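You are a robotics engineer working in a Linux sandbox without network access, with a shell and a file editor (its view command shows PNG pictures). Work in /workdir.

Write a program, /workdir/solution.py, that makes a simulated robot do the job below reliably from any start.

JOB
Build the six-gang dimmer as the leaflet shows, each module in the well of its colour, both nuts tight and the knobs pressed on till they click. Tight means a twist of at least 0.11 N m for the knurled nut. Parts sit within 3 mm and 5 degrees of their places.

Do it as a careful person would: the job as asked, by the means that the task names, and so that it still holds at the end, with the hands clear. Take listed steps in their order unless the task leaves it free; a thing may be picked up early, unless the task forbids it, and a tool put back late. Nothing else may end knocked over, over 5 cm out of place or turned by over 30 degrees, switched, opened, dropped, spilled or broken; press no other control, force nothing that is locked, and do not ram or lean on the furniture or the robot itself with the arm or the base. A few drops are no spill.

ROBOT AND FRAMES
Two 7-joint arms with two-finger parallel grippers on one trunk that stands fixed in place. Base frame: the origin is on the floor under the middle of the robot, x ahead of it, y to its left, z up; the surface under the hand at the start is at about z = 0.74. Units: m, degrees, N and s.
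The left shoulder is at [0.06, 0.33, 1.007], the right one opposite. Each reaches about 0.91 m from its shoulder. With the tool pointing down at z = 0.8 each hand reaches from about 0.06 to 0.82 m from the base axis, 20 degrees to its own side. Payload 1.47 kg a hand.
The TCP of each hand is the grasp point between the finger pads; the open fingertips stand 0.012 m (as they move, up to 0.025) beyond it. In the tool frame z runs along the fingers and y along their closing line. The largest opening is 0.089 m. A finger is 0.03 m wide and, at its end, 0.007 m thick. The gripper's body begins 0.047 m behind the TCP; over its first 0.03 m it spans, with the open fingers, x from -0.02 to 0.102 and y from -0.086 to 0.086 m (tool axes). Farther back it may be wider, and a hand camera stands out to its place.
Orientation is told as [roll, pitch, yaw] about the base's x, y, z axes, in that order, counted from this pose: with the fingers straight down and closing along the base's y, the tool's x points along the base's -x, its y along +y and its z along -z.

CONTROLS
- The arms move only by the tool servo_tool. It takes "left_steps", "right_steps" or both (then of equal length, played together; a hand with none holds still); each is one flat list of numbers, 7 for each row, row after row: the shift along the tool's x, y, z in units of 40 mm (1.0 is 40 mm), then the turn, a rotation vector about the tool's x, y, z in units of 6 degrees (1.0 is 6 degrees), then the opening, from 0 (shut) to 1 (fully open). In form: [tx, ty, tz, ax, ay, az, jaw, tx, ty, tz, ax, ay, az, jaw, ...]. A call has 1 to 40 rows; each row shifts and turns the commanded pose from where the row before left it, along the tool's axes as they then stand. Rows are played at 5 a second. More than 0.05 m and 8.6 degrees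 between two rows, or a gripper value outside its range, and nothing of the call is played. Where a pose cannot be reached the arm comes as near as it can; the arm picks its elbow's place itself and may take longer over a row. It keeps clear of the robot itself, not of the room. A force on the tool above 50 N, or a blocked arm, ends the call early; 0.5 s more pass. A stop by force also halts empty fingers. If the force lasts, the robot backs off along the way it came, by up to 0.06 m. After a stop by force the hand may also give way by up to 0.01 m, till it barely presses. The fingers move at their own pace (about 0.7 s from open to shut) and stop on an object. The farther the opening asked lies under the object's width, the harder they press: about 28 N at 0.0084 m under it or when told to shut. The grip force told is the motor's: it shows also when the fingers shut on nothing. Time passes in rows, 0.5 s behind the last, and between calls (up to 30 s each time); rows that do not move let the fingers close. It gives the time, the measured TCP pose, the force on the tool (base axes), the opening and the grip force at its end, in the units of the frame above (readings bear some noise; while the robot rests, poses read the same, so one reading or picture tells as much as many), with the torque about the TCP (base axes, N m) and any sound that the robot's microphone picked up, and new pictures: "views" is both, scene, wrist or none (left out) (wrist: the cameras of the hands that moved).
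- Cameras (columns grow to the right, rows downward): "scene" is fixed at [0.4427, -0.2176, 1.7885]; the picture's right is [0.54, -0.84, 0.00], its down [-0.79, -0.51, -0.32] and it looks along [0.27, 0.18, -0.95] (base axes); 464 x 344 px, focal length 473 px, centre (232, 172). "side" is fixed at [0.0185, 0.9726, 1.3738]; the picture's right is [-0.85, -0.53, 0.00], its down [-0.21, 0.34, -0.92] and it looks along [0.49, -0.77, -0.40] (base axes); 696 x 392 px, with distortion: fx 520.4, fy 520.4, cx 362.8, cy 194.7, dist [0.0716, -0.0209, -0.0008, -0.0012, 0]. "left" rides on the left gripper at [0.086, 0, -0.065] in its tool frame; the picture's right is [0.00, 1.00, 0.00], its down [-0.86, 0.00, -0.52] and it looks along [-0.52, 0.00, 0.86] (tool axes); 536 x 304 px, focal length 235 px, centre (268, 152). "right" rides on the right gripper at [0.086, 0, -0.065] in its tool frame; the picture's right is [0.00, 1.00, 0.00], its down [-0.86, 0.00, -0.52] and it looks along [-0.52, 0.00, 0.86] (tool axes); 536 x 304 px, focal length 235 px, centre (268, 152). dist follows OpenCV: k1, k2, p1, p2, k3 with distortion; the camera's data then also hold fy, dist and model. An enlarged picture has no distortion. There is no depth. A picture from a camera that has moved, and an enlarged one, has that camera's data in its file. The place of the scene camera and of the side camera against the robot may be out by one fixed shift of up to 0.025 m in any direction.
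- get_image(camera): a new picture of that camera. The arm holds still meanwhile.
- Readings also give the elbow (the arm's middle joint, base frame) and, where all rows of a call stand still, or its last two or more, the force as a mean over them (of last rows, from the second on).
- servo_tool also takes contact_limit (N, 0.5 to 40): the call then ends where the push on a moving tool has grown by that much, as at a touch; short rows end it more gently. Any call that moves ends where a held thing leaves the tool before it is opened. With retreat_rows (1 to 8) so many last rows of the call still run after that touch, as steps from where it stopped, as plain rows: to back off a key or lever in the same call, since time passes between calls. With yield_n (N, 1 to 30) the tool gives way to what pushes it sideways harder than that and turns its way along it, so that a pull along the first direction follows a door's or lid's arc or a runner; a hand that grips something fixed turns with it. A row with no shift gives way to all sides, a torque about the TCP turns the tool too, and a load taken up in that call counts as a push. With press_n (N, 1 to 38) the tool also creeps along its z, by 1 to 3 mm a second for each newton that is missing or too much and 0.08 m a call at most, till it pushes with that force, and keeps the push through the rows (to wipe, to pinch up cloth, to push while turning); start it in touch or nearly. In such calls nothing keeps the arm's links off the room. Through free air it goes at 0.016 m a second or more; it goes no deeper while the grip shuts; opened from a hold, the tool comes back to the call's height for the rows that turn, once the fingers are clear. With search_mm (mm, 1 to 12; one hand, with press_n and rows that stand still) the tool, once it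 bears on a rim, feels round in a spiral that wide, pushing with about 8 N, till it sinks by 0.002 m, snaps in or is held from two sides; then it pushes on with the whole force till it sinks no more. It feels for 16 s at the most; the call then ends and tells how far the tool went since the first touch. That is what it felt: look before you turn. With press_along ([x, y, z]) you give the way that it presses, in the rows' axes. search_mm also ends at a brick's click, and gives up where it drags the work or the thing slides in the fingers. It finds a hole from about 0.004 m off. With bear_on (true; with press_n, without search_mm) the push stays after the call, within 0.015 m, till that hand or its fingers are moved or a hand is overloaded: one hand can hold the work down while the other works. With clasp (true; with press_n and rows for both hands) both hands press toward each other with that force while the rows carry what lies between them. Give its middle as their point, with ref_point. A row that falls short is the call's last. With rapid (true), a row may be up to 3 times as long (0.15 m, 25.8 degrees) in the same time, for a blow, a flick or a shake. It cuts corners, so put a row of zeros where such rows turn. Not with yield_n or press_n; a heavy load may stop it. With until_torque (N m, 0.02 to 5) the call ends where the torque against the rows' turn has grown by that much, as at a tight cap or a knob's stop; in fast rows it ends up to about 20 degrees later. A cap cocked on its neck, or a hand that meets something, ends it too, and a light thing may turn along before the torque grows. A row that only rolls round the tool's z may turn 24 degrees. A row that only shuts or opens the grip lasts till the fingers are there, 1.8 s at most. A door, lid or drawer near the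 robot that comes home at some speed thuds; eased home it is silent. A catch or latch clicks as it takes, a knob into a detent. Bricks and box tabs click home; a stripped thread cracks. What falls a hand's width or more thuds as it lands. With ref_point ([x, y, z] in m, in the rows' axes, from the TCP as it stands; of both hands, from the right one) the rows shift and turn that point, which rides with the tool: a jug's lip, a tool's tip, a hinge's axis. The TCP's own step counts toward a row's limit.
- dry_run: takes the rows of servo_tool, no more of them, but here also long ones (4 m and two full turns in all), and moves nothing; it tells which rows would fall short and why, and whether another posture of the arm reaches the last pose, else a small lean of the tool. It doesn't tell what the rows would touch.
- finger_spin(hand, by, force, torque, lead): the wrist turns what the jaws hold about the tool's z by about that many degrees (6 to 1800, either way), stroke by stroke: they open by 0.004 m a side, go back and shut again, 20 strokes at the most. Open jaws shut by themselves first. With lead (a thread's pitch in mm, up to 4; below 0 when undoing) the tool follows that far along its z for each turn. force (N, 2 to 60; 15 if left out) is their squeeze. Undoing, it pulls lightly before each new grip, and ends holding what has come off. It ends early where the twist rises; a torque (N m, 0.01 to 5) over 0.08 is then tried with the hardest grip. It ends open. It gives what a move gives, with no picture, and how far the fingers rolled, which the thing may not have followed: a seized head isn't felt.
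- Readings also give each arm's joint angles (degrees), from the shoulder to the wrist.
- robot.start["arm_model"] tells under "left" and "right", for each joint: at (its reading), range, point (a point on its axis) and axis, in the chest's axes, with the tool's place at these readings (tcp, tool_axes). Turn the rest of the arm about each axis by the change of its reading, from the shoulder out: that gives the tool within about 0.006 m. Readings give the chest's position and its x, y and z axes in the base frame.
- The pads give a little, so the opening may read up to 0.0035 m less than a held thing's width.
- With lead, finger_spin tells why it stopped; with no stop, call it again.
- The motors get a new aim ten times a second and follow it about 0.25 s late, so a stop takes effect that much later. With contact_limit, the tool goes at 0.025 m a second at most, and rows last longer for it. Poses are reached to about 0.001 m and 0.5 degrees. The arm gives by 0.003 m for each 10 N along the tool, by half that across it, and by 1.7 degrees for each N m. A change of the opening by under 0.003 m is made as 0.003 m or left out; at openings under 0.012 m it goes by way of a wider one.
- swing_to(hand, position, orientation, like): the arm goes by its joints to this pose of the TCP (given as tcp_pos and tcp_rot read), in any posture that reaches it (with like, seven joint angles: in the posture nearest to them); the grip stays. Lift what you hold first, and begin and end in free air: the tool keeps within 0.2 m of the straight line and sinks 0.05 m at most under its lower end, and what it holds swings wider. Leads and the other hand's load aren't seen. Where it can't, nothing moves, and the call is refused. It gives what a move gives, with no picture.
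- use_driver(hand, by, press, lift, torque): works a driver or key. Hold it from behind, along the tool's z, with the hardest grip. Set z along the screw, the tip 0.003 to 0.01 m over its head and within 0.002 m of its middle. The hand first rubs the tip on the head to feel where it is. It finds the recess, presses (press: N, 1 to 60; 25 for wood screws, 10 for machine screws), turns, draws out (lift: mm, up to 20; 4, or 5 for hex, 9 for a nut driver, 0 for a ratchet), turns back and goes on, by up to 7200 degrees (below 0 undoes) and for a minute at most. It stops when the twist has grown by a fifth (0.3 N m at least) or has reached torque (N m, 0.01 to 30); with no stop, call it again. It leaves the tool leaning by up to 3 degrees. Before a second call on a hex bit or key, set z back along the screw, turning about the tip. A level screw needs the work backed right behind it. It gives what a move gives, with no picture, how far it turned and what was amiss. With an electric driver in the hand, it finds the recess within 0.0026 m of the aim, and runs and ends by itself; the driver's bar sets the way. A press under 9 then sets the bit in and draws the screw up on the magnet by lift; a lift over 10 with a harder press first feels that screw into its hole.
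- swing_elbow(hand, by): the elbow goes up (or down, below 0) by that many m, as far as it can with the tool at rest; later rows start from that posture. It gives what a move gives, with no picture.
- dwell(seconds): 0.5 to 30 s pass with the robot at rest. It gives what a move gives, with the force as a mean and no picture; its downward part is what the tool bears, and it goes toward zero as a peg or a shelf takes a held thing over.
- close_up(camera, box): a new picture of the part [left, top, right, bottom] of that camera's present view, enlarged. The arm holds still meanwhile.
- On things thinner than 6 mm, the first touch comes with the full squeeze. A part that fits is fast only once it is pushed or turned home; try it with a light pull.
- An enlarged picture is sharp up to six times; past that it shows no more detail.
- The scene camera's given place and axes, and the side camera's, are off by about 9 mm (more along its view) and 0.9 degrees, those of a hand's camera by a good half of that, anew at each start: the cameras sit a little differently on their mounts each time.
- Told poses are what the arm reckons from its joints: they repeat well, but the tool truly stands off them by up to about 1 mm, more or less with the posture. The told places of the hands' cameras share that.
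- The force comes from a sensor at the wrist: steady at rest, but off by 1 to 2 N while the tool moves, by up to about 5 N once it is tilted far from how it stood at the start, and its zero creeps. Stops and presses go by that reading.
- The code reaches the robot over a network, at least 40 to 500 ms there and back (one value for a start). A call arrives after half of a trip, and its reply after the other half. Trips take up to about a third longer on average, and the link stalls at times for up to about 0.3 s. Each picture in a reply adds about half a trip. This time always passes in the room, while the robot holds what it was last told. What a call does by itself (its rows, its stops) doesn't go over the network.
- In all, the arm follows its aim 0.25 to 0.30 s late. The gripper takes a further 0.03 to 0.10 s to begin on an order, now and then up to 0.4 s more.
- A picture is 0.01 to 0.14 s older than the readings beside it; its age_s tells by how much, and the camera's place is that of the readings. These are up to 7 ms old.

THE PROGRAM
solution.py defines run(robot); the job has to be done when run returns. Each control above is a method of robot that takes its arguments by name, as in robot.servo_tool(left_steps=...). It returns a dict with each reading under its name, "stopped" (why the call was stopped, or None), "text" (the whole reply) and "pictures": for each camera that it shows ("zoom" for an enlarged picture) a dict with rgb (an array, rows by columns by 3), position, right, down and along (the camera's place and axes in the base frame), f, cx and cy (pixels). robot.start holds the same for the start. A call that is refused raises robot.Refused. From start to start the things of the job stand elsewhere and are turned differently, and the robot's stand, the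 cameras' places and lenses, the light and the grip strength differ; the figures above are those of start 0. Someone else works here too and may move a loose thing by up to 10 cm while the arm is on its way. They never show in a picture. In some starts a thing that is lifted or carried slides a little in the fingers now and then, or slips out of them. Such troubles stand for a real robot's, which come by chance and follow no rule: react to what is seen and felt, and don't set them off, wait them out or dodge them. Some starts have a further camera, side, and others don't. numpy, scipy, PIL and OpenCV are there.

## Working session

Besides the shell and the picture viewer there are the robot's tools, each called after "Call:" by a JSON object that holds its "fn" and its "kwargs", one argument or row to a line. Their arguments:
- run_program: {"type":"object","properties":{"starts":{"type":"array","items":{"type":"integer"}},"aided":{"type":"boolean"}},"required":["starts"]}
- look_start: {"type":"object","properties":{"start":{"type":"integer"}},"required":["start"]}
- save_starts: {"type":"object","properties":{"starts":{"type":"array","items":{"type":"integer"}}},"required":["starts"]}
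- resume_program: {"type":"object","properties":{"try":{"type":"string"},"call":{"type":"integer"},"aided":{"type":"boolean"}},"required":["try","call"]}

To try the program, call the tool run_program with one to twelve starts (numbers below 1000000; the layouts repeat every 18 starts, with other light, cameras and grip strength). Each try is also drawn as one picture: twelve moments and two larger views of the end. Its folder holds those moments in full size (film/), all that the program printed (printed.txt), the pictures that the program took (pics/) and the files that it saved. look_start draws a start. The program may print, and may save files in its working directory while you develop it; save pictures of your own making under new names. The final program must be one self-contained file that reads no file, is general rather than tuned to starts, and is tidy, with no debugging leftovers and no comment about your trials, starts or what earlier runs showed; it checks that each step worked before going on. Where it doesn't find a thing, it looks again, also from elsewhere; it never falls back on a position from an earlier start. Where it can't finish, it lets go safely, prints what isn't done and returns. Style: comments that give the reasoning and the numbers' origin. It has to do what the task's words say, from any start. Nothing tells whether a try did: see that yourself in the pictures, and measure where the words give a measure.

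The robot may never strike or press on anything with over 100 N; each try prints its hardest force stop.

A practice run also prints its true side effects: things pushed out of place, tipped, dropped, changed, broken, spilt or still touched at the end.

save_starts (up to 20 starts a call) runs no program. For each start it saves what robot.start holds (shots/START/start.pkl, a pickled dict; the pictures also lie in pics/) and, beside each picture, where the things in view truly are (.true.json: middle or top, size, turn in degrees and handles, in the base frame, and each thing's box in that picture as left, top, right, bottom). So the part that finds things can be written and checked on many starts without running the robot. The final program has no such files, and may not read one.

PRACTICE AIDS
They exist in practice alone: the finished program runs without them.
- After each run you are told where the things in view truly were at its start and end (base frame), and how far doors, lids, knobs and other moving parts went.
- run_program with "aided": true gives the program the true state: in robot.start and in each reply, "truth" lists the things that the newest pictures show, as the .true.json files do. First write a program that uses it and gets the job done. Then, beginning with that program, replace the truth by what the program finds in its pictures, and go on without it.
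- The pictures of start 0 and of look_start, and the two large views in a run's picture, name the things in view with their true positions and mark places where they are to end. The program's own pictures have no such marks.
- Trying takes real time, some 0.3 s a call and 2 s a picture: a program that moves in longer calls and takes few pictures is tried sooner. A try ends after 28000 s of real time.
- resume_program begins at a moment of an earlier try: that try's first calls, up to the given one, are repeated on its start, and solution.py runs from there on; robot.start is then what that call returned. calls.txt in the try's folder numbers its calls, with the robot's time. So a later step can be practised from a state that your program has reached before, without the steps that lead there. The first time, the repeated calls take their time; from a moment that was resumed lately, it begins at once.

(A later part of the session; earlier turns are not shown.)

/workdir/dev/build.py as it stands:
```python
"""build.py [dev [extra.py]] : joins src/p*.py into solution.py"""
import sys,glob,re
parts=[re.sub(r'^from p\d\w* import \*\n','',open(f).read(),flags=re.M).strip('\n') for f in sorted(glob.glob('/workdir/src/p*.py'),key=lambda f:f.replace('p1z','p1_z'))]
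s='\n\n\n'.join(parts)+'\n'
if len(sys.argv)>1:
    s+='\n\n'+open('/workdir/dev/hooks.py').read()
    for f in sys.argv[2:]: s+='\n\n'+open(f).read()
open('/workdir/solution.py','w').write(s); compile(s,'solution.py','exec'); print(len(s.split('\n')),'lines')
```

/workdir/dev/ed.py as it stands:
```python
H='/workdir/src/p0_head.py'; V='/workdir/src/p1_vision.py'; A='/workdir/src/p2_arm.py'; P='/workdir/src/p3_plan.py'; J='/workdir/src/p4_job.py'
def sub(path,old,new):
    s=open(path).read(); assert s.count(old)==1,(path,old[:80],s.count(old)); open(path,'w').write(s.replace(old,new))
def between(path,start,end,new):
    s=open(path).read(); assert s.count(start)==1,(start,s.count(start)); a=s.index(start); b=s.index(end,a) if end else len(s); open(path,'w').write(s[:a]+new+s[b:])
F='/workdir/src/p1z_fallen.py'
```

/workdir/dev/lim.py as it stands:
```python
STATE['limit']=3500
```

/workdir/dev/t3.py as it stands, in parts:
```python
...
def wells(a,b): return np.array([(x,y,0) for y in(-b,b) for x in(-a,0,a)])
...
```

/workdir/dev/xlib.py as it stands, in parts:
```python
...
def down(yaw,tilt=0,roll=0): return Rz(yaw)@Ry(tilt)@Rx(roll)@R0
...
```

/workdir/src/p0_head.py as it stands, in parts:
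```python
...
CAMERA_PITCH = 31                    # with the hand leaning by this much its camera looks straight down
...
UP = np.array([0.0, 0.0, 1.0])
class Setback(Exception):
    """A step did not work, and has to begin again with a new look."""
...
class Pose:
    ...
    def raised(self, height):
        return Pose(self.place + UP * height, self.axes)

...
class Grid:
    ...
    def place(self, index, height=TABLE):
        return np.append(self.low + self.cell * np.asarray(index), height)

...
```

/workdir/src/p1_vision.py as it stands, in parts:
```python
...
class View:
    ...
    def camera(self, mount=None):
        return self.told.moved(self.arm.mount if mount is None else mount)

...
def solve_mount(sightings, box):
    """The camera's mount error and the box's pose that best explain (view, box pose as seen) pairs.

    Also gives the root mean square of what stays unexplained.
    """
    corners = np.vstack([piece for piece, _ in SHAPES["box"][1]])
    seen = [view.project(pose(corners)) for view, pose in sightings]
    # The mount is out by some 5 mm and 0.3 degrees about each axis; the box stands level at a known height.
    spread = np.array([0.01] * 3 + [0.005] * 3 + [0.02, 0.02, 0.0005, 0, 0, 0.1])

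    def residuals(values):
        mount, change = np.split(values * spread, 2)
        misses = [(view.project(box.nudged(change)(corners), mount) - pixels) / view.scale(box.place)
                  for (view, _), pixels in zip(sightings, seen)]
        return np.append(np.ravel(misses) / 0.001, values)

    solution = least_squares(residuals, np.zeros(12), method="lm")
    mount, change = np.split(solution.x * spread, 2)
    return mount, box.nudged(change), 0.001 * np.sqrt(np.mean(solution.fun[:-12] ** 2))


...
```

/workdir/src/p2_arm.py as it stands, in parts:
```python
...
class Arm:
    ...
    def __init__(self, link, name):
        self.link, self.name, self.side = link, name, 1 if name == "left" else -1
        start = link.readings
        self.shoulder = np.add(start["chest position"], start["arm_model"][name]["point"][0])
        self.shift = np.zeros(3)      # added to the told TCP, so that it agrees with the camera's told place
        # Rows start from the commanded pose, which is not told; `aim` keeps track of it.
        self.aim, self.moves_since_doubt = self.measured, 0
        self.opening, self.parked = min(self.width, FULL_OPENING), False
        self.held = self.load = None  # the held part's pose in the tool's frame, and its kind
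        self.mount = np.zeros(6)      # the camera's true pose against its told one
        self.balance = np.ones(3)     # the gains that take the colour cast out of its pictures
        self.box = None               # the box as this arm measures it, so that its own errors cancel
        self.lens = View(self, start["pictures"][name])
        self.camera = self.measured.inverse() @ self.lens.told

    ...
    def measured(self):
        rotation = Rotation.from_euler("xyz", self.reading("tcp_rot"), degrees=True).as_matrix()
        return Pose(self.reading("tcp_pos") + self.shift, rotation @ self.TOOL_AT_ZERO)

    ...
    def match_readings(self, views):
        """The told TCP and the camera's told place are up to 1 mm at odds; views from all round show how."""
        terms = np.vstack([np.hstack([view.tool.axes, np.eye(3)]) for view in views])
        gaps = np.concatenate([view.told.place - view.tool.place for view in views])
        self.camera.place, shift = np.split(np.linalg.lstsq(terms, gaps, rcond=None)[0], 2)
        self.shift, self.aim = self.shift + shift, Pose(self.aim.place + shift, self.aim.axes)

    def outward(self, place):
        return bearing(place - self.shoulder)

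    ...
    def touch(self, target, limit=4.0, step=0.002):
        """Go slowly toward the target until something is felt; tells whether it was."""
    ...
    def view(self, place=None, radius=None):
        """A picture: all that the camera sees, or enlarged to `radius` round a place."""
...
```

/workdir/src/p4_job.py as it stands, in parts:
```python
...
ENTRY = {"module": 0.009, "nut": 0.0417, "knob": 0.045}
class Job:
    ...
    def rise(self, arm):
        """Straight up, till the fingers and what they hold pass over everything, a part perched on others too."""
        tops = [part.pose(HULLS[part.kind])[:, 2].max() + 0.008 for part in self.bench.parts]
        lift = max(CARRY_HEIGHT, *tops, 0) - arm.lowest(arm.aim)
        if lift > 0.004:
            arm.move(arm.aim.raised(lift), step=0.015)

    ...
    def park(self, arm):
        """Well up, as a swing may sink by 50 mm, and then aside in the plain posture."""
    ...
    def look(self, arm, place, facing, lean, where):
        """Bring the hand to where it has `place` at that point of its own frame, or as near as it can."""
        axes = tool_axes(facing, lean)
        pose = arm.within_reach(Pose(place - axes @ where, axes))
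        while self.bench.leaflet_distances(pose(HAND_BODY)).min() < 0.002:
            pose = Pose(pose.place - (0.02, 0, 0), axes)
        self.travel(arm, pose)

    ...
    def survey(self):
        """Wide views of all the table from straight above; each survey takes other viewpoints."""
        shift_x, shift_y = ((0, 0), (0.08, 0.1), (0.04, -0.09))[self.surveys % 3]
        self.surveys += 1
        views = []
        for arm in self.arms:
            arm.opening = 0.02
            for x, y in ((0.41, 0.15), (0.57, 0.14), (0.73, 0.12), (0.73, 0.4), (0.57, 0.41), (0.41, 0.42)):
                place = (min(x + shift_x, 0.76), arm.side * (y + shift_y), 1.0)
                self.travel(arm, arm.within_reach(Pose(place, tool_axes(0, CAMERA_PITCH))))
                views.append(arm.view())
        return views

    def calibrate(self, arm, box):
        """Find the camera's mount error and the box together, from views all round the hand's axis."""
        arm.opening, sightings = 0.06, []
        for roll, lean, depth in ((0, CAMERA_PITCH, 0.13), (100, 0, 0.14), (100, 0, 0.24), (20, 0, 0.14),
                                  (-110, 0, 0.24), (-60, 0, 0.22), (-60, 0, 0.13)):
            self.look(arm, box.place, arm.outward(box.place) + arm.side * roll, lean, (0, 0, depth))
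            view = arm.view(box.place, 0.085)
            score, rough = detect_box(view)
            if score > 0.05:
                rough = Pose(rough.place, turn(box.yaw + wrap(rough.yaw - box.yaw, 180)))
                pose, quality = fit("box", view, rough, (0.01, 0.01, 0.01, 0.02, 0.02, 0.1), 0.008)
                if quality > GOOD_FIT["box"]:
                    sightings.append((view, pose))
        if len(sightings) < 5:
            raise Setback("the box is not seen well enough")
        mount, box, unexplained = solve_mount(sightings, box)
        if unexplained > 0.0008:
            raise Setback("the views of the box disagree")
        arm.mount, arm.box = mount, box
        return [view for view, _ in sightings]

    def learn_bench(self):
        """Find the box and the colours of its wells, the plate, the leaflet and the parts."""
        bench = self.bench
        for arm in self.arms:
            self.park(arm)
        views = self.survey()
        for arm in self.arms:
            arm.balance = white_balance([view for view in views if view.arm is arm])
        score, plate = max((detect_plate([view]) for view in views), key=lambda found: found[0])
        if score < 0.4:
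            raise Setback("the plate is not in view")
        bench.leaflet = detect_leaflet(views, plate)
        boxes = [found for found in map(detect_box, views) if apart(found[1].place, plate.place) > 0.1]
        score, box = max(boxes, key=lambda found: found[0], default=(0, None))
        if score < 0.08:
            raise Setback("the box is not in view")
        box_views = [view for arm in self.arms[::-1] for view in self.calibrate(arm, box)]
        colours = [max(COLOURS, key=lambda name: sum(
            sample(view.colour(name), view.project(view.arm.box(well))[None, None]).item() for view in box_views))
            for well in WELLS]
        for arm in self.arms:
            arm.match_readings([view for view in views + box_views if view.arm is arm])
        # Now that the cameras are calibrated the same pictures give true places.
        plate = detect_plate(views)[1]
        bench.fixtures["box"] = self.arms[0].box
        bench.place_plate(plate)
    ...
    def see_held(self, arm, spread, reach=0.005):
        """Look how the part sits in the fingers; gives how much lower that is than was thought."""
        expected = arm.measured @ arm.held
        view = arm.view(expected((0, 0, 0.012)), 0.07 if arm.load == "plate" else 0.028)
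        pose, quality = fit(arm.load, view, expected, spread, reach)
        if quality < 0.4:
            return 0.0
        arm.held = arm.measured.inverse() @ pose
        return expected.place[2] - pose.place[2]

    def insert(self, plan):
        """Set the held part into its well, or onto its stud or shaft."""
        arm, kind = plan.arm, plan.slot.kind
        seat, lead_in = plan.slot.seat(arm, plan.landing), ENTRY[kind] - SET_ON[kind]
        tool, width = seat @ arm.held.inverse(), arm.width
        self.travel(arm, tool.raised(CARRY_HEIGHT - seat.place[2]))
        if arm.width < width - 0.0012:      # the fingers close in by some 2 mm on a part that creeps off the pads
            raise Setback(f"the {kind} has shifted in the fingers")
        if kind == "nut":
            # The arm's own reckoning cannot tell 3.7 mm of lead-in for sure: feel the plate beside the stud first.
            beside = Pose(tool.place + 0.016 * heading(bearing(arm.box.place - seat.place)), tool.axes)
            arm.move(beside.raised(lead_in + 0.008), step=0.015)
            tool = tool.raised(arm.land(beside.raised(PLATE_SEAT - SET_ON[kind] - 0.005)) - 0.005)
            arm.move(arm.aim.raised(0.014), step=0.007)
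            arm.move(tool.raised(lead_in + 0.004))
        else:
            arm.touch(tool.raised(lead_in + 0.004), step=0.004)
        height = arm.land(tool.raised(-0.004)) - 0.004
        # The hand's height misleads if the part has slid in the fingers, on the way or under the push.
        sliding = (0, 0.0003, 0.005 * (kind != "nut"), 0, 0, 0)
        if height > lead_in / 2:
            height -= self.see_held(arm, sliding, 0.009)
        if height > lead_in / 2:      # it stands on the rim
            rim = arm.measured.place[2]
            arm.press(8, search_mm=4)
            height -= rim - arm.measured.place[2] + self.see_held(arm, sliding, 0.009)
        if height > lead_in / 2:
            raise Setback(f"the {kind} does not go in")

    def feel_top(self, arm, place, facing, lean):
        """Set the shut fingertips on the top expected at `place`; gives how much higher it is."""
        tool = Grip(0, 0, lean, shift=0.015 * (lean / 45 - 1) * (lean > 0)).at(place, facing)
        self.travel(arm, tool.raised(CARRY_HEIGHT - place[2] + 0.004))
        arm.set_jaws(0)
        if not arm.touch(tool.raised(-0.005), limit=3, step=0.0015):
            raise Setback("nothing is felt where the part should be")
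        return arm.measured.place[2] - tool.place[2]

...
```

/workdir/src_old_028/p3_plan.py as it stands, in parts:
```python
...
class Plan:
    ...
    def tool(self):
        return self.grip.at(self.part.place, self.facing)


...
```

View /tmp/m.png

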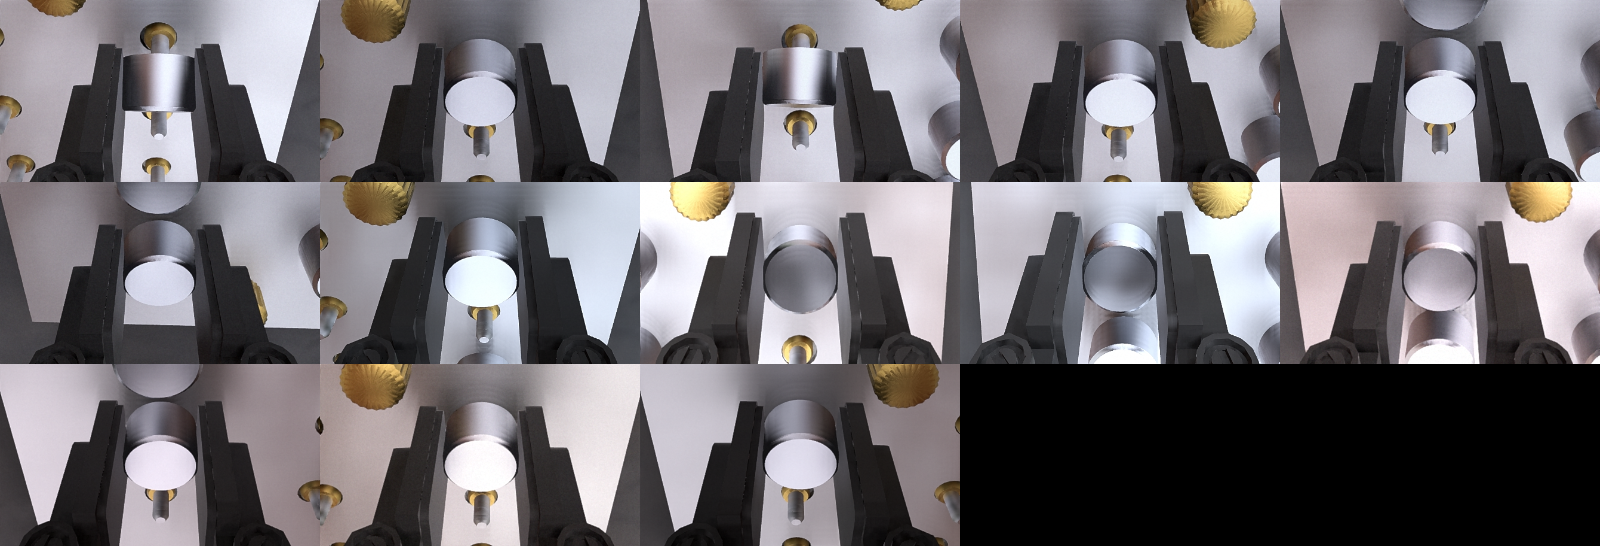

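```bash
cd /workdir/dev && cat > e17.py <<'EOF'
from ed import *
sub(V, '''    # The mount is out by some 5 mm and 0.3 degrees about each axis; the box stands level at a known height.
    spread = np.array([0.01] * 3 + [0.005] * 3 + [0.02, 0.02, 0.0005, 0, 0, 0.1])''',
'''    # The mount is out by some 5 mm and 0.3 degrees about each axis. The box stands level at a known height; with that
    # held fixed the mount takes up the arm's own error in height, which would shift all that is seen at a slant.
    spread = np.array([0.01] * 3 + [0.005] * 3 + [0.02, 0.02, 0, 0, 0, 0.1])''')
sub(J, '''        """Find the camera's mount error and the box together, from views all round the hand's axis."""
        arm.opening, sightings = 0.06, []
        for roll, lean, depth in ((0, CAMERA_PITCH, 0.13), (100, 0, 0.14), (100, 0, 0.24), (20, 0, 0.14),
                                  (-110, 0, 0.24), (-60, 0, 0.22), (-60, 0, 0.13)):
            self.look(arm, box.place, arm.outward(box.place) + arm.side * roll, lean, (0, 0, depth))''',
'''        """Find the camera's mount error and the box together, from views all round the hand's axis.

        The arm's errors change with its posture, so all are taken as parts are fitted: in the plain one, fingers down.
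        """
        self.park(arm)
        arm.opening, sightings = 0.06, []
        for roll, depth in ((30, 0.24), (100, 0.14), (100, 0.24), (20, 0.14), (-110, 0.24), (-60, 0.22), (-60, 0.13)):
            self.look(arm, box.place, arm.outward(box.place) + arm.side * roll, 0, (0, 0, depth))''')
sub(J, '''gives how much lower that is than was thought."""''', '''gives how much lower that is than was thought, or None if it is not made out."""''')
sub(J, '''        if quality < 0.4:
            return 0.0
        arm.held''', '''        if quality < 0.4:
            return None
        arm.held''')
sub(J, '''            height -= self.see_held(arm, sliding, 0.009)
''', '''            height -= self.see_held(arm, sliding, 0.009) or 0
''')
sub(J, '''            height -= rim - arm.measured.place[2] + self.see_held(arm, sliding, 0.009)
''', '''            lower = self.see_held(arm, sliding, 0.009)
            # A knob can tip over the shaft's end and let the hand sink all the same; it then looks wrong, or too low.
            if kind == "knob" and (lower is None or lower > 0.003):
                raise Setback("the knob has tipped in the fingers")
            height -= rim - arm.measured.place[2] + (lower or 0)
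''')
EOF
python e17.py && cd .. && grep -n "see_held" src/*.py && python dev/build.py dev dev/lim.py && awk 'length>128' src/*.py | wc -l
```

```text
src/p4_job.py:271:            self.see_held(arm, (0.003, 0.0003, 0, 0, 0, 0))
src/p4_job.py:293:    def see_held(self, arm, spread, reach=0.005):
src/p4_job.py:324:            height -= self.see_held(arm, sliding, 0.009) or 0
src/p4_job.py:328:            lower = self.see_held(arm, sliding, 0.009)
src/p4_job.py:504:        self.see_held(arm, (0.002, 0.002, 0.002, 0.03, 0.03, 0.03))
1983 lines
1
```

Call:
{"fn": "run_program", "kwargs": {
  "starts": [81008,144009,45015,36005]
}}

```text
start 81008: the program ran to its end; ended at 3324 s after 1257 calls; force stops 0; side effects: none; picture: runs/045_start81008/film.png
truly, at the start (base frame, m): dimmer module middle [0.621, -0.147, 0.762], turned 5.0 degrees; dimmer module middle [0.721, 0.06, 0.762], turned 55.0 degrees; dimmer module middle [0.902, -0.221, 0.762], turned 74.0 degrees; dimmer module middle [0.767, 0.153, 0.762], turned 127.0 degrees; dimmer module middle [0.517, 0.109, 0.762], turned 117.0 degrees; dimmer module middle [0.692, -0.01, 0.762], turned 155.0 degrees; faceplate middle [0.685, 0.379, 0.775], turned -76.0 degrees; knurled nut middle [0.716, 0.122, 0.747], turned -153.0 degrees; knurled nut middle [0.805, -0.045, 0.747], turned -72.0 degrees; dimmer knob middle [0.654, -0.35, 0.748], turned 40.0 degrees; dimmer knob middle [0.573, -0.02, 0.748], turned -161.0 degrees; dimmer knob middle [0.712, -0.275, 0.748], turned -33.0 degrees; dimmer knob middle [0.684, 0.233, 0.748], turned -141.0 degrees; dimmer knob middle [0.864, 0.348, 0.748], turned -105.0 degrees; dimmer knob middle [0.761, 0.215, 0.748], turned -33.0 degrees
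truly, at the end (base frame, m): dimmer module middle [0.58, 0.155, 0.766], turned 90.0 degrees; dimmer module middle [0.58, 0.12, 0.766], turned 90.0 degrees; dimmer module middle [0.64, 0.156, 0.766], turned 90.0 degrees; dimmer module middle [0.58, 0.085, 0.766], turned 90.0 degrees; dimmer module middle [0.64, 0.12, 0.766], turned 90.0 degrees; dimmer module middle [0.64, 0.085, 0.766], turned 90.0 degrees; faceplate middle [0.61, 0.12, 0.773], turned -90.0 degrees; knurled nut middle [0.61, 0.059, 0.783], turned 101.0 degrees; knurled nut middle [0.61, 0.181, 0.783], turned -130.0 degrees; dimmer knob middle [0.654, -0.35, 0.748], turned 40.0 degrees; dimmer knob middle [0.573, -0.02, 0.748], turned -161.0 degrees; dimmer knob middle [0.712, -0.275, 0.748], turned -33.0 degrees; dimmer knob middle [0.684, 0.233, 0.748], turned -141.0 degrees; dimmer knob middle [0.864, 0.348, 0.748], turned -105.0 degrees; dimmer knob middle [0.761, 0.215, 0.748], turned -33.0 degrees; plate rest middle [0.685, 0.379, 0.758], turned -76.0 degrees
198 s: the fingers did not find the module
291 s: the part slipped out of the fingers
965 s: the nut is not down on the plate
1381 s: the nut is not down on the plate
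1485 s: the nut is not down on the plate
1739 s: no part that is needed can be taken
2070 s: no part that is needed can be taken
2309 s: the part slipped out of the fingers
2587 s: no part that is needed can be taken
2906 s: no part that is needed can be taken
3182 s: no part that is needed can be taken
Not fitted: nut, knob, knob, knob, knob, knob, knob
t=3324 cpu=600 pics=483

start 144009: the program ran to its end; ended at 1250 s after 521 calls; force stops 0; side effects: none; picture: runs/045_start144009/film.png
truly, at the start (base frame, m): dimmer module middle [0.48, -0.245, 0.762], turned -128.0 degrees; dimmer module middle [0.798, -0.212, 0.762], turned 77.0 degrees; dimmer module middle [0.527, -0.171, 0.762], turned -31.0 degrees; dimmer module middle [0.484, -0.081, 0.762], turned 165.0 degrees; dimmer module middle [0.669, -0.398, 0.762], turned -24.0 degrees; dimmer module middle [0.741, -0.12, 0.762], turned -176.0 degrees; faceplate middle [0.576, 0.319, 0.775], turned -112.0 degrees; knurled nut middle [0.7, -0.06, 0.747], turned 6.0 degrees; knurled nut middle [0.566, 0.206, 0.747], turned 17.0 degrees; dimmer knob middle [0.81, -0.008, 0.748], turned -163.0 degrees; dimmer knob middle [0.617, -0.389, 0.748], turned 71.0 degrees; dimmer knob middle [0.643, -0.118, 0.748], turned 111.0 degrees; dimmer knob middle [0.687, 0.286, 0.748], turned 45.0 degrees; dimmer knob middle [0.758, 0.441, 0.748], turned -75.0 degrees; dimmer knob middle [0.782, 0.392, 0.748], turned 44.0 degrees
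truly, at the end (base frame, m): dimmer module middle [0.58, 0.056, 0.766], turned -90.0 degrees; dimmer module middle [0.64, 0.02, 0.766], turned 90.0 degrees; dimmer module middle [0.58, -0.016, 0.766], turned -90.0 degrees; dimmer module middle [0.64, 0.055, 0.766], turned 90.0 degrees; dimmer module middle [0.58, 0.02, 0.766], turned 90.0 degrees; dimmer module middle [0.64, -0.016, 0.766], turned -90.0 degrees; faceplate middle [0.61, 0.02, 0.773], turned -90.0 degrees; knurled nut middle [0.61, 0.081, 0.783], turned 40.0 degrees; knurled nut middle [0.61, -0.041, 0.783], turned -122.0 degrees; dimmer knob middle [0.64, 0.055, 0.786], turned 133.0 degrees; dimmer knob middle [0.58, 0.056, 0.786], turned 161.0 degrees; dimmer knob middle [0.58, 0.02, 0.786], turned 157.0 degrees; dimmer knob middle [0.58, -0.016, 0.786], turned -45.0 degrees; dimmer knob middle [0.64, 0.02, 0.786], turned 179.0 degrees; dimmer knob middle [0.64, -0.016, 0.786], turned -47.0 degrees; plate rest middle [0.576, 0.319, 0.758], turned -112.0 degrees
318 s: the part slipped out of the fingers
392 s: the part slipped out of the fingers
The dimmer is built.
t=1250 cpu=69 pics=133

start 45015: the program ran to its end; ended at 999 s after 389 calls; force stops 0; side effects: none; picture: runs/045_start45015/film.png
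truly, at the start (base frame, m): dimmer module middle [0.697, -0.203, 0.762], turned -73.0 degrees; dimmer module middle [0.559, -0.353, 0.762], turned 97.0 degrees; dimmer module middle [0.772, 0.08, 0.762], turned -29.0 degrees; dimmer module middle [0.606, -0.104, 0.762], turned 155.0 degrees; dimmer module middle [0.498, -0.127, 0.762], turned -80.0 degrees; dimmer module middle [0.567, -0.176, 0.762], turned 113.0 degrees; faceplate middle [0.547, 0.302, 0.775], turned -115.0 degrees; knurled nut middle [0.773, 0.162, 0.747], turned 88.0 degrees; knurled nut middle [0.758, -0.214, 0.747], turned 99.0 degrees; dimmer knob middle [0.729, -0.146, 0.748], turned -26.0 degrees; dimmer knob middle [0.749, -0.09, 0.748], turned 7.0 degrees; dimmer knob middle [0.651, -0.26, 0.748], turned -127.0 degrees; dimmer knob middle [0.483, 0.051, 0.748], turned 51.0 degrees; dimmer knob middle [0.779, 0.242, 0.748], turned 58.0 degrees; dimmer knob middle [0.848, 0.404, 0.748], turned 110.0 degrees; plate rest middle [0.547, 0.302, 0.758], turned -115.0 degrees
truly, at the end (base frame, m): dimmer module middle [0.58, 0.055, 0.766], turned 90.0 degrees; dimmer module middle [0.64, 0.02, 0.766], turned -90.0 degrees; dimmer module middle [0.64, 0.056, 0.766], turned -90.0 degrees; dimmer module middle [0.58, -0.016, 0.766], turned 90.0 degrees; dimmer module middle [0.58, 0.02, 0.766], turned -90.0 degrees; dimmer module middle [0.64, -0.015, 0.766], turned 90.0 degrees; faceplate middle [0.61, 0.021, 0.773], turned -90.0 degrees; knurled nut middle [0.61, 0.081, 0.783], turned -6.0 degrees; knurled nut middle [0.61, -0.041, 0.783], turned 154.0 degrees; dimmer knob middle [0.58, 0.02, 0.786], turned 48.0 degrees; dimmer knob middle [0.64, 0.056, 0.786], turned 82.0 degrees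; dimmer knob middle [0.58, 0.055, 0.786], turned -37.0 degrees; dimmer knob middle [0.58, -0.016, 0.786], turned -10.0 degrees; dimmer knob middle [0.64, -0.015, 0.786], turned -32.0 degrees; dimmer knob middle [0.64, 0.02, 0.786], turned 20.0 degrees; plate rest middle [0.547, 0.302, 0.758], turned -115.0 degrees
The dimmer is built.
t=999 cpu=28 pics=84

start 36005: the program ran to its end; ended at 1120 s after 403 calls; force stops 0; side effects: none; picture: runs/045_start36005/film.png
truly, at the start (base frame, m): dimmer module middle [0.449, -0.384, 0.762], turned 88.0 degrees; dimmer module middle [0.742, -0.173, 0.762], turned -149.0 degrees; dimmer module middle [0.673, -0.274, 0.762], turned 6.0 degrees; dimmer module middle [0.704, -0.088, 0.762], turned 149.0 degrees; dimmer module middle [0.796, -0.288, 0.762], turned 89.0 degrees; dimmer module middle [0.522, -0.17, 0.762], turned -110.0 degrees; faceplate middle [0.649, 0.252, 0.775], turned -124.0 degrees; knurled nut middle [0.778, -0.038, 0.747], turned -98.0 degrees; knurled nut middle [0.512, -0.109, 0.747], turned 34.0 degrees; dimmer knob middle [0.525, -0.44, 0.748], turned 121.0 degrees; dimmer knob middle [0.807, -0.194, 0.748], turned -95.0 degrees; dimmer knob middle [0.762, -0.085, 0.748], turned -157.0 degrees; dimmer knob middle [0.611, 0.381, 0.748], turned 131.0 degrees; dimmer knob middle [0.838, 0.282, 0.748], turned 53.0 degrees; dimmer knob middle [0.718, 0.083, 0.748], turned 68.0 degrees; plate rest middle [0.649, 0.252, 0.758], turned -124.0 degrees
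truly, at the end (base frame, m): dimmer module middle [0.64, -0.015, 0.766], turned -90.0 degrees; dimmer module middle [0.58, 0.02, 0.766], turned -90.0 degrees; dimmer module middle [0.58, -0.016, 0.766], turned 90.0 degrees; dimmer module middle [0.64, 0.056, 0.766], turned -90.0 degrees; dimmer module middle [0.64, 0.02, 0.766], turned 90.0 degrees; dimmer module middle [0.58, 0.056, 0.766], turned -90.0 degrees; faceplate middle [0.61, 0.021, 0.773], turned -90.0 degrees; knurled nut middle [0.61, 0.081, 0.783], turned -42.0 degrees; knurled nut middle [0.61, -0.041, 0.783], turned 76.0 degrees; dimmer knob middle [0.58, 0.056, 0.786], turned -134.0 degrees; dimmer knob middle [0.64, 0.02, 0.786], turned -21.0 degrees; dimmer knob middle [0.64, 0.056, 0.786], turned -83.0 degrees; dimmer knob middle [0.58, -0.016, 0.786], turned 42.0 degrees; dimmer knob middle [0.64, -0.015, 0.786], turned -21.0 degrees; dimmer knob middle [0.58, 0.02, 0.786], turned -22.0 degrees; plate rest middle [0.649, 0.252, 0.758], turned -124.0 degrees
The dimmer is built.
t=1120 cpu=29 pics=93
```

```bash
cd /workdir; f=runs/045_start81008/log.txt; grep -E "MOUNT" $f | cut -c1-160; grep -E "tighten_nut/feel_top.*contact_limit|SETBACK" $f | cut -c1-150 | head -14; echo; grep -E "fetch/insert" $f | cut -c1-140 | head -50; for s in 81008 144009 45015 36005; do echo $s $(grep -c "insert.*search_mm" runs/045_start$s/log.txt); done
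```

```text
 101.1 learn_bench/calibrate MOUNT [1.0, -1.3, -4.7] [0.0, 0.38, 0.35] box [609.8, 119.7, 744.0] 90.02 rms 0.11 7
 138.2 learn_bench/calibrate MOUNT [-2.6, 1.1, -6.4] [0.07, 0.04, 0.01] box [608.3, 119.4, 744.0] 89.75 rms 0.21 7
 198.1 fetch/take SETBACK the fingers did not find the module
 290.8 set_down/travel SETBACK the part slipped out of the fingers
 965.1 tighten_nut/feel_top #354 l servo 17 {'contact_limit': 3} [608.3, 58.9, 811.1] [-0.1, 0.1, 89.7] F [0.3, 0.7, 1.1] w 0.0 [11, 39, 19, 91, -14, 
 965.1 fetch/tighten_nut SETBACK the nut is not down on the plate
1086.0 tighten_nut/feel_top #401 r servo 17 {'contact_limit': 3} [610.1, 59.0, 813.9] [-0.1, -0.1, -89.9] F [-0.1, 0.0, 0.9] w 0.0 [23, 52, 20, 67, -1
1381.4 tighten_nut/feel_top #465 l servo 17 {'contact_limit': 3} [608.7, 180.6, 811.3] [0.0, 0.1, 89.7] F [0.4, 1.3, 1.4] w 0.0 [-2, 31, 20, 103, -14,
1381.4 fetch/tighten_nut SETBACK the nut is not down on the plate
1485.2 tighten_nut/feel_top #507 l servo 17 {'contact_limit': 3} [608.8, 181.4, 811.3] [-0.1, 0.1, 89.9] F [0.1, 1.0, 1.4] w 0.0 [3, 30, 13, 104, -9, 
1485.2 tighten_nut SETBACK the nut is not down on the plate
1738.8 fetch SETBACK no part that is needed can be taken
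2069.5 fetch SETBACK no part that is needed can be taken
2308.9 travel/rise SETBACK the part slipped out of the fingers
2587.1 fetch SETBACK no part that is needed can be taken
2906.3 fetch SETBACK no part that is needed can be taken

 167.4 fetch/insert #73 l servo 13 {'contact_limit': 4.0} [637.5, 86.8, 799.6] [-0.2, 10.1, 89.7] F [-0.1, 0.2, 0.0] w 38.0 [-8, 45, 35, 91,
 169.5 fetch/insert #74 l servo 12 {'contact_limit': 4.0} [638.1, 87.0, 796.4] [-0.2, 10.1, 89.7] F [-0.2, 0.4, 0.7] w 38.0 [-8, 45, 35, 91,
 171.2 fetch/insert #75 l servo 3 {'press_n': 5} [638.4, 86.8, 796.3] [-0.1, 10.0, 89.8] F [-1.6, 1.0, 5.2] w 38.0 [-8, 45, 35, 91, -20, 48,
 174.8 fetch/insert #77 l servo 1 {'press_n': 8, 'search_mm': 4} [638.3, 85.4, 787.8] [-0.6, 10.9, 89.7] F [-0.1, -0.4, 1.0] w 38.0 [-8, 46,
 261.9 fetch/insert #113 l servo 13 {'contact_limit': 4.0} [577.5, 85.0, 800.2] [0.1, 10.2, 89.8] F [0.2, 0.1, 0.1] w 38.0 [1, 32, 24, 108, 
 265.1 fetch/insert #114 l servo 12 {'contact_limit': 4.0} [577.8, 85.3, 787.9] [0.1, 10.3, 89.8] F [0.4, -1.3, 0.8] w 38.0 [1, 33, 24, 108,
 266.7 fetch/insert #115 l servo 3 {'press_n': 5} [577.9, 85.3, 787.8] [0.0, 10.3, 89.8] F [-1.5, -1.1, 5.5] w 38.0 [1, 33, 24, 108, -5, 38,
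 500.4 fetch/insert #213 r servo 13 {'contact_limit': 4.0} [579.0, 119.5, 795.6] [-0.1, -0.1, -89.8] F [-0.3, -0.4, -0.4] w 38.0 [49, 56, -1
 503.4 fetch/insert #214 r servo 12 {'contact_limit': 4.0} [579.7, 119.7, 783.9] [0.0, -0.1, -89.8] F [0.1, 0.0, 0.6] w 38.0 [49, 57, -14, 6
 505.0 fetch/insert #215 r servo 3 {'press_n': 5} [579.8, 119.6, 783.8] [0.0, 0.0, -89.8] F [-1.4, -0.6, 5.2] w 38.0 [49, 57, -14, 62, 14, 6
 534.7 fetch/insert #228 r servo 13 {'contact_limit': 4.0} [579.0, 154.3, 799.5] [0.1, 9.9, -90.2] F [-0.2, -0.4, -0.1] w 38.0 [46, 55, -8, 
 538.3 fetch/insert #229 r servo 12 {'contact_limit': 4.0} [579.9, 154.3, 786.5] [0.1, 9.9, -90.2] F [-0.1, -0.2, 0.2] w 38.0 [46, 56, -9, 6
 539.9 fetch/insert #230 r servo 3 {'press_n': 5} [579.7, 154.0, 786.4] [0.0, 9.9, -90.1] F [-0.8, -0.5, 3.9] w 38.0 [46, 56, -9, 64, 18, 54
 602.8 fetch/insert #258 l servo 13 {'contact_limit': 4.0} [638.5, 120.2, 795.4] [-0.2, -0.1, 89.6] F [0.1, 0.1, -0.1] w 38.0 [5, 41, 18, 90
 606.1 fetch/insert #259 l servo 12 {'contact_limit': 4.0} [638.5, 120.0, 782.6] [-0.2, 0.0, 89.6] F [-0.1, -0.2, 0.5] w 38.0 [6, 42, 18, 90
 607.7 fetch/insert #260 l servo 3 {'press_n': 5} [638.6, 120.0, 782.5] [-0.1, 0.0, 89.7] F [-2.2, 1.1, 5.8] w 38.0 [6, 42, 18, 90, -16, 50,
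 673.6 fetch/insert #289 r servo 13 {'contact_limit': 4.0} [639.2, 154.6, 803.0] [0.2, 20.0, -89.9] F [-0.4, 0.0, -0.2] w 38.0 [16, 71, 46, 
 677.2 fetch/insert #290 r servo 12 {'contact_limit': 4.0} [640.0, 154.4, 789.0] [0.2, 20.1, -89.9] F [-0.4, 0.1, 0.7] w 38.0 [15, 74, 48, 5
 678.8 fetch/insert #291 r servo 3 {'press_n': 5} [640.1, 154.4, 788.9] [0.1, 20.2, -89.9] F [-1.9, -1.1, 4.5] w 38.0 [15, 74, 48, 49, -34, 
 759.5 fetch/insert #330 l servo 5  [608.6, 74.4, 820.7] [0.1, 0.2, 89.9] F [-0.1, 0.2, 0.3] w 18.0 [28, 35, -4, 93, 3, 52, -67] 
 763.2 fetch/insert #331 l servo 15 {'contact_limit': 4.0} [608.5, 74.9, 804.1] [0.1, 0.2, 89.9] F [0.1, 0.2, 0.9] w 18.0 [28, 36, -4, 93, 3
 764.9 fetch/insert #332 l servo 3 {'press_n': 5} [608.8, 74.8, 804.1] [0.1, 0.2, 89.9] F [-1.9, 1.2, 5.5] w 18.0 [28, 37, -4, 93, 3, 50, -6
 767.1 fetch/insert #333 l servo 6  [608.6, 74.6, 815.1] [0.1, 0.2, 89.9] F [-0.1, 0.1, 0.4] w 18.0 [28, 36, -4, 93, 3, 51, -67] 
 768.9 fetch/insert #334 l servo 4  [607.9, 59.0, 817.5] [0.1, -0.3, 89.4] F [-0.1, 0.3, 0.3] w 18.0 [29, 37, -3, 91, 2, 53, -66] 
 771.7 fetch/insert #335 l servo 8 {'contact_limit': 4.0} [608.5, 58.2, 809.0] [0.1, -0.2, 89.4] F [0.2, -0.6, 0.9] w 18.0 [29, 38, -3, 91, 
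 773.4 fetch/insert #336 l servo 3 {'press_n': 5} [608.5, 58.3, 808.9] [0.1, -0.1, 89.4] F [-1.7, -0.7, 5.3] w 18.0 [29, 38, -3, 91, 2, 52, 
1175.2 fetch/insert #441 l servo 5  [608.6, 164.1, 822.4] [-0.1, 0.1, 90.0] F [-0.1, 1.1, 0.4] w 18.0 [-10, 33, 31, 102, -21, 51, -59] 
1179.1 fetch/insert #442 l servo 15 {'contact_limit': 4.0} [608.7, 163.2, 805.7] [-0.1, 0.1, 90.0] F [0.1, 0.8, 1.1] w 18.0 [-9, 35, 30, 102
1180.7 fetch/insert #443 l servo 3 {'press_n': 5} [608.8, 163.1, 805.6] [0.0, 0.1, 90.0] F [-1.6, 1.5, 4.7] w 18.0 [-9, 35, 30, 102, -22, 49
1182.9 fetch/insert #444 l servo 6  [608.8, 163.4, 817.1] [-0.1, 0.1, 90.0] F [0.0, 1.1, 0.0] w 18.0 [-10, 34, 31, 102, -22, 50, -59] 
1184.7 fetch/insert #445 l servo 4  [608.4, 179.5, 818.7] [-0.1, 0.1, 89.5] F [0.0, 1.0, 0.3] w 18.0 [-12, 33, 31, 103, -21, 50, -61] 
1187.2 fetch/insert #446 l servo 8 {'contact_limit': 4.0} [608.7, 178.9, 810.3] [0.0, 0.1, 89.5] F [0.1, 0.7, 0.8] w 18.0 [-11, 34, 30, 103,
1188.8 fetch/insert #447 l servo 3 {'press_n': 5} [608.7, 179.0, 810.3] [-0.1, 0.2, 89.4] F [-1.0, -0.1, 4.3] w 18.0 [-11, 34, 30, 103, -22,
81008 1
144009 1
45015 0
36005 3
```

```bash
cd /workdir/dev && cat > e18.py <<'EOF'
from ed import *
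sub(A, '''        self.shift = np.zeros(3)      # added to the told TCP, so that it agrees with the camera's told place''',
       '''        self.shift = np.zeros(3)      # added to the told TCP, so that it agrees with what is seen and felt''')
sub(A, '''        self.camera.place, shift = np.split(np.linalg.lstsq(terms, gaps, rcond=None)[0], 2)
        self.shift, self.aim''', '''        self.camera.place, shift = np.split(np.linalg.lstsq(terms, gaps, rcond=None)[0], 2)
        self.correct(shift)

    def correct(self, shift):
        self.shift, self.aim''')
sub(J, '''    def learn_bench(self):''', '''    def level(self, arm):
        """The told height of the hand can be 3 mm out: feel by how much, on the wall between the two rows of wells."""
        error = self.feel_top(arm, arm.box(UP * ENTRY["module"]), arm.outward(arm.box.place), 0, depth=0.009)
        if error > 0.006:
            raise Setback("something lies in the box")
        arm.correct(-UP * error)
        self.rise(arm)

    def learn_bench(self):''')
sub(J, '''        box_views = [view for arm in self.arms[::-1] for view in self.calibrate(arm, box)]
''', '''        box_views = []
        for arm in self.arms[::-1]:
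            box_views += self.calibrate(arm, box)
            arm.match_readings([view for view in views + box_views if view.arm is arm])
            self.level(arm)
''')
sub(J, '''        for arm in self.arms:
            arm.match_readings([view for view in views + box_views if view.arm is arm])
        # Now''', '''        # Now''')
sub(J, '''    def feel_top(self, arm, place, facing, lean):''', '''    def feel_top(self, arm, place, facing, lean, depth=0.005):''')
sub(J, '''        if not arm.touch(tool.raised(-0.005), limit=3, step=0.0015):''', '''        if not arm.touch(tool.raised(-depth), limit=3, step=0.0015):''')
EOF
python e18.py && cd .. && awk 'length>128 {print FILENAME": "$0}' src/*.py; cat > dev/x4.py <<'EOF'
STATE['limit']=1900
_ft = Job.feel_top
def feel_top(self, arm, *a, **k):
    h = _ft(self, arm, *a, **k); log('FELT', arm.name, '%.1f' % (h*1000), 'shift', _r(arm.shift)); return h
Job.feel_top = feel_top
EOF
sed -n '/def calibrate/,/def sits/p' src/p4_job.py
```

```text
src/p4_job.py:         """Look how the part sits in the fingers; gives how much lower that is than was thought, or None if it is not made out."""
    def calibrate(self, arm, box):
        """Find the camera's mount error and the box together, from views all round the hand's axis.

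        The arm's errors change with its posture, so all are taken as parts are fitted: in the plain one, fingers down.
        """
        self.park(arm)
        arm.opening, sightings = 0.06, []
        for roll, depth in ((30, 0.24), (100, 0.14), (100, 0.24), (20, 0.14), (-110, 0.24), (-60, 0.22), (-60, 0.13)):
            self.look(arm, box.place, arm.outward(box.place) + arm.side * roll, 0, (0, 0, depth))
            view = arm.view(box.place, 0.085)
            score, rough = detect_box(view)
            if score > 0.05:
                rough = Pose(rough.place, turn(box.yaw + wrap(rough.yaw - box.yaw, 180)))
                pose, quality = fit("box", view, rough, (0.01, 0.01, 0.01, 0.02, 0.02, 0.1), 0.008)
                if quality > GOOD_FIT["box"]:
                    sightings.append((view, pose))
        if len(sightings) < 5:
            raise Setback("the box is not seen well enough")
        mount, box, unexplained = solve_mount(sightings, box)
        if unexplained > 0.0008:
            raise Setback("the views of the box disagree")
        arm.mount, arm.box = mount, box
        return [view for view, _ in sightings]

    def level(self, arm):
        """The told height of the hand can be 3 mm out: feel by how much, on the wall between the two rows of wells."""
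        error = self.feel_top(arm, arm.box(UP * ENTRY["module"]), arm.outward(arm.box.place), 0, depth=0.009)
        if error > 0.006:
            raise Setback("something lies in the box")
        arm.correct(-UP * error)
        self.rise(arm)

    def learn_bench(self):
        """Find the box and the colours of its wells, the plate, the leaflet and the parts."""
        bench = self.bench
        for arm in self.arms:
            self.park(arm)
        views = self.survey()
        for arm in self.arms:
            arm.balance = white_balance([view for view in views if view.arm is arm])
        score, plate = max((detect_plate([view]) for view in views), key=lambda found: found[0])
        if score < 0.4:
            raise Setback("the plate is not in view")
        bench.leaflet = detect_leaflet(views, plate)
        boxes = [found for found in map(detect_box, views) if apart(found[1].place, plate.place) > 0.1]
        score, box = max(boxes, key=lambda found: found[0], default=(0, None))
        if score < 0.08:
            raise Setback("the box is not in view")
        box_views = []
        for arm in self.arms[::-1]:
            box_views += self.calibrate(arm, box)
            arm.match_readings([view for view in views + box_views if view.arm is arm])
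            self.level(arm)
        colours = [max(COLOURS, key=lambda name: sum(
            sample(view.colour(name), view.project(view.arm.box(well))[None, None]).item() for view in box_views))
            for well in WELLS]
        # Now that the cameras are calibrated the same pictures give true places.
        plate = detect_plate(views)[1]
        bench.fixtures["box"] = self.arms[0].box
        bench.place_plate(plate)
        bench.leaflet, bench.table = detect_leaflet(views, plate), detect_table(views)
        for view in views:
            bench.note(view)
        for part in bench.parts:      # nothing has fallen yet, so all stand upright
            part.sure = True
        bench.slots = [Slot("module", well + UP * SET_ON["module"], colour) for well, colour in zip(WELLS, colours)]
        bench.slots += [Slot(kind, place + UP * SET_ON[kind])
                        for kind, places in (("nut", STUDS), ("knob", WELLS)) for place in places]
        self.in_doubt = bool(bench.missing())

    def sits(self, arm, slot):
```

```bash
cd /workdir/dev && cat > e19.py <<'EOF'
from ed import *
sub(J, '''"""Look how the part sits in the fingers; gives how much lower that is than was thought, or None if it is not made out."""''',
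       '''"""Look how the part sits in the fingers; gives how much lower that is than was thought (None: not made out)."""''')
sub(J, '''        if error > 0.006:
            raise Setback("something lies in the box")
        arm.correct(-UP * error)
''', '''        if error < 0.006:      # any more, and it is a part that lies there
            arm.correct(-UP * error)
''')
EOF
python e19.py && cd .. && awk 'length>128 {print FILENAME": "$0}' src/*.py; cat >> dev/x4.py <<'EOF'
def main(job): job.learn_bench()
EOF
python dev/build.py dev dev/x4.py; for s in 81008 144009 45015 36005; do echo $s; grep -E "(tighten_nut|click_knob)/feel_top.*contact_limit" runs/045_start$s/log.txt | sed -E 's/.*(tighten_nut|click_knob)\/feel_top #[0-9]+ (.) servo [0-9]+ \{[^}]*\} \[[^,]*, [^,]*, ([0-9.]+)\] \[[^,]*, ([-0-9.]+),.*/\1 \2 \3 lean \4/' | tr '\n' ';'; echo; done
```

```text
2000 lines
81008
tighten_nut l 811.1 lean 0.1;tighten_nut r 813.9 lean -0.1;tighten_nut l 811.3 lean 0.1;tighten_nut l 811.3 lean 0.1;
144009
tighten_nut r 814.1 lean -0.2;tighten_nut l 814.2 lean 0.0;click_knob l 819.7 lean 0.1;click_knob r 819.5 lean -0.2;click_knob r 819.3 lean -0.1;click_knob l 821.7 lean 10.0;click_knob l 821.5 lean 9.9;click_knob l 819.4 lean 0.0;
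45015
tighten_nut r 814.2 lean 0.0;tighten_nut l 815.1 lean -0.2;click_knob l 820.5 lean 0.1;click_knob r 819.5 lean 0.0;click_knob r 819.5 lean 0.0;click_knob r 821.9 lean 10.0;click_knob l 822.7 lean 10.1;click_knob l 824.0 lean 20.0;
36005
tighten_nut r 814.6 lean 0.0;tighten_nut r 814.4 lean 0.0;click_knob r 819.9 lean 0.0;click_knob l 820.1 lean 0.0;click_knob l 822.3 lean 10.2;click_knob r 823.2 lean 19.9;click_knob r 823.3 lean 19.8;click_knob l 823.9 lean 19.9;
```

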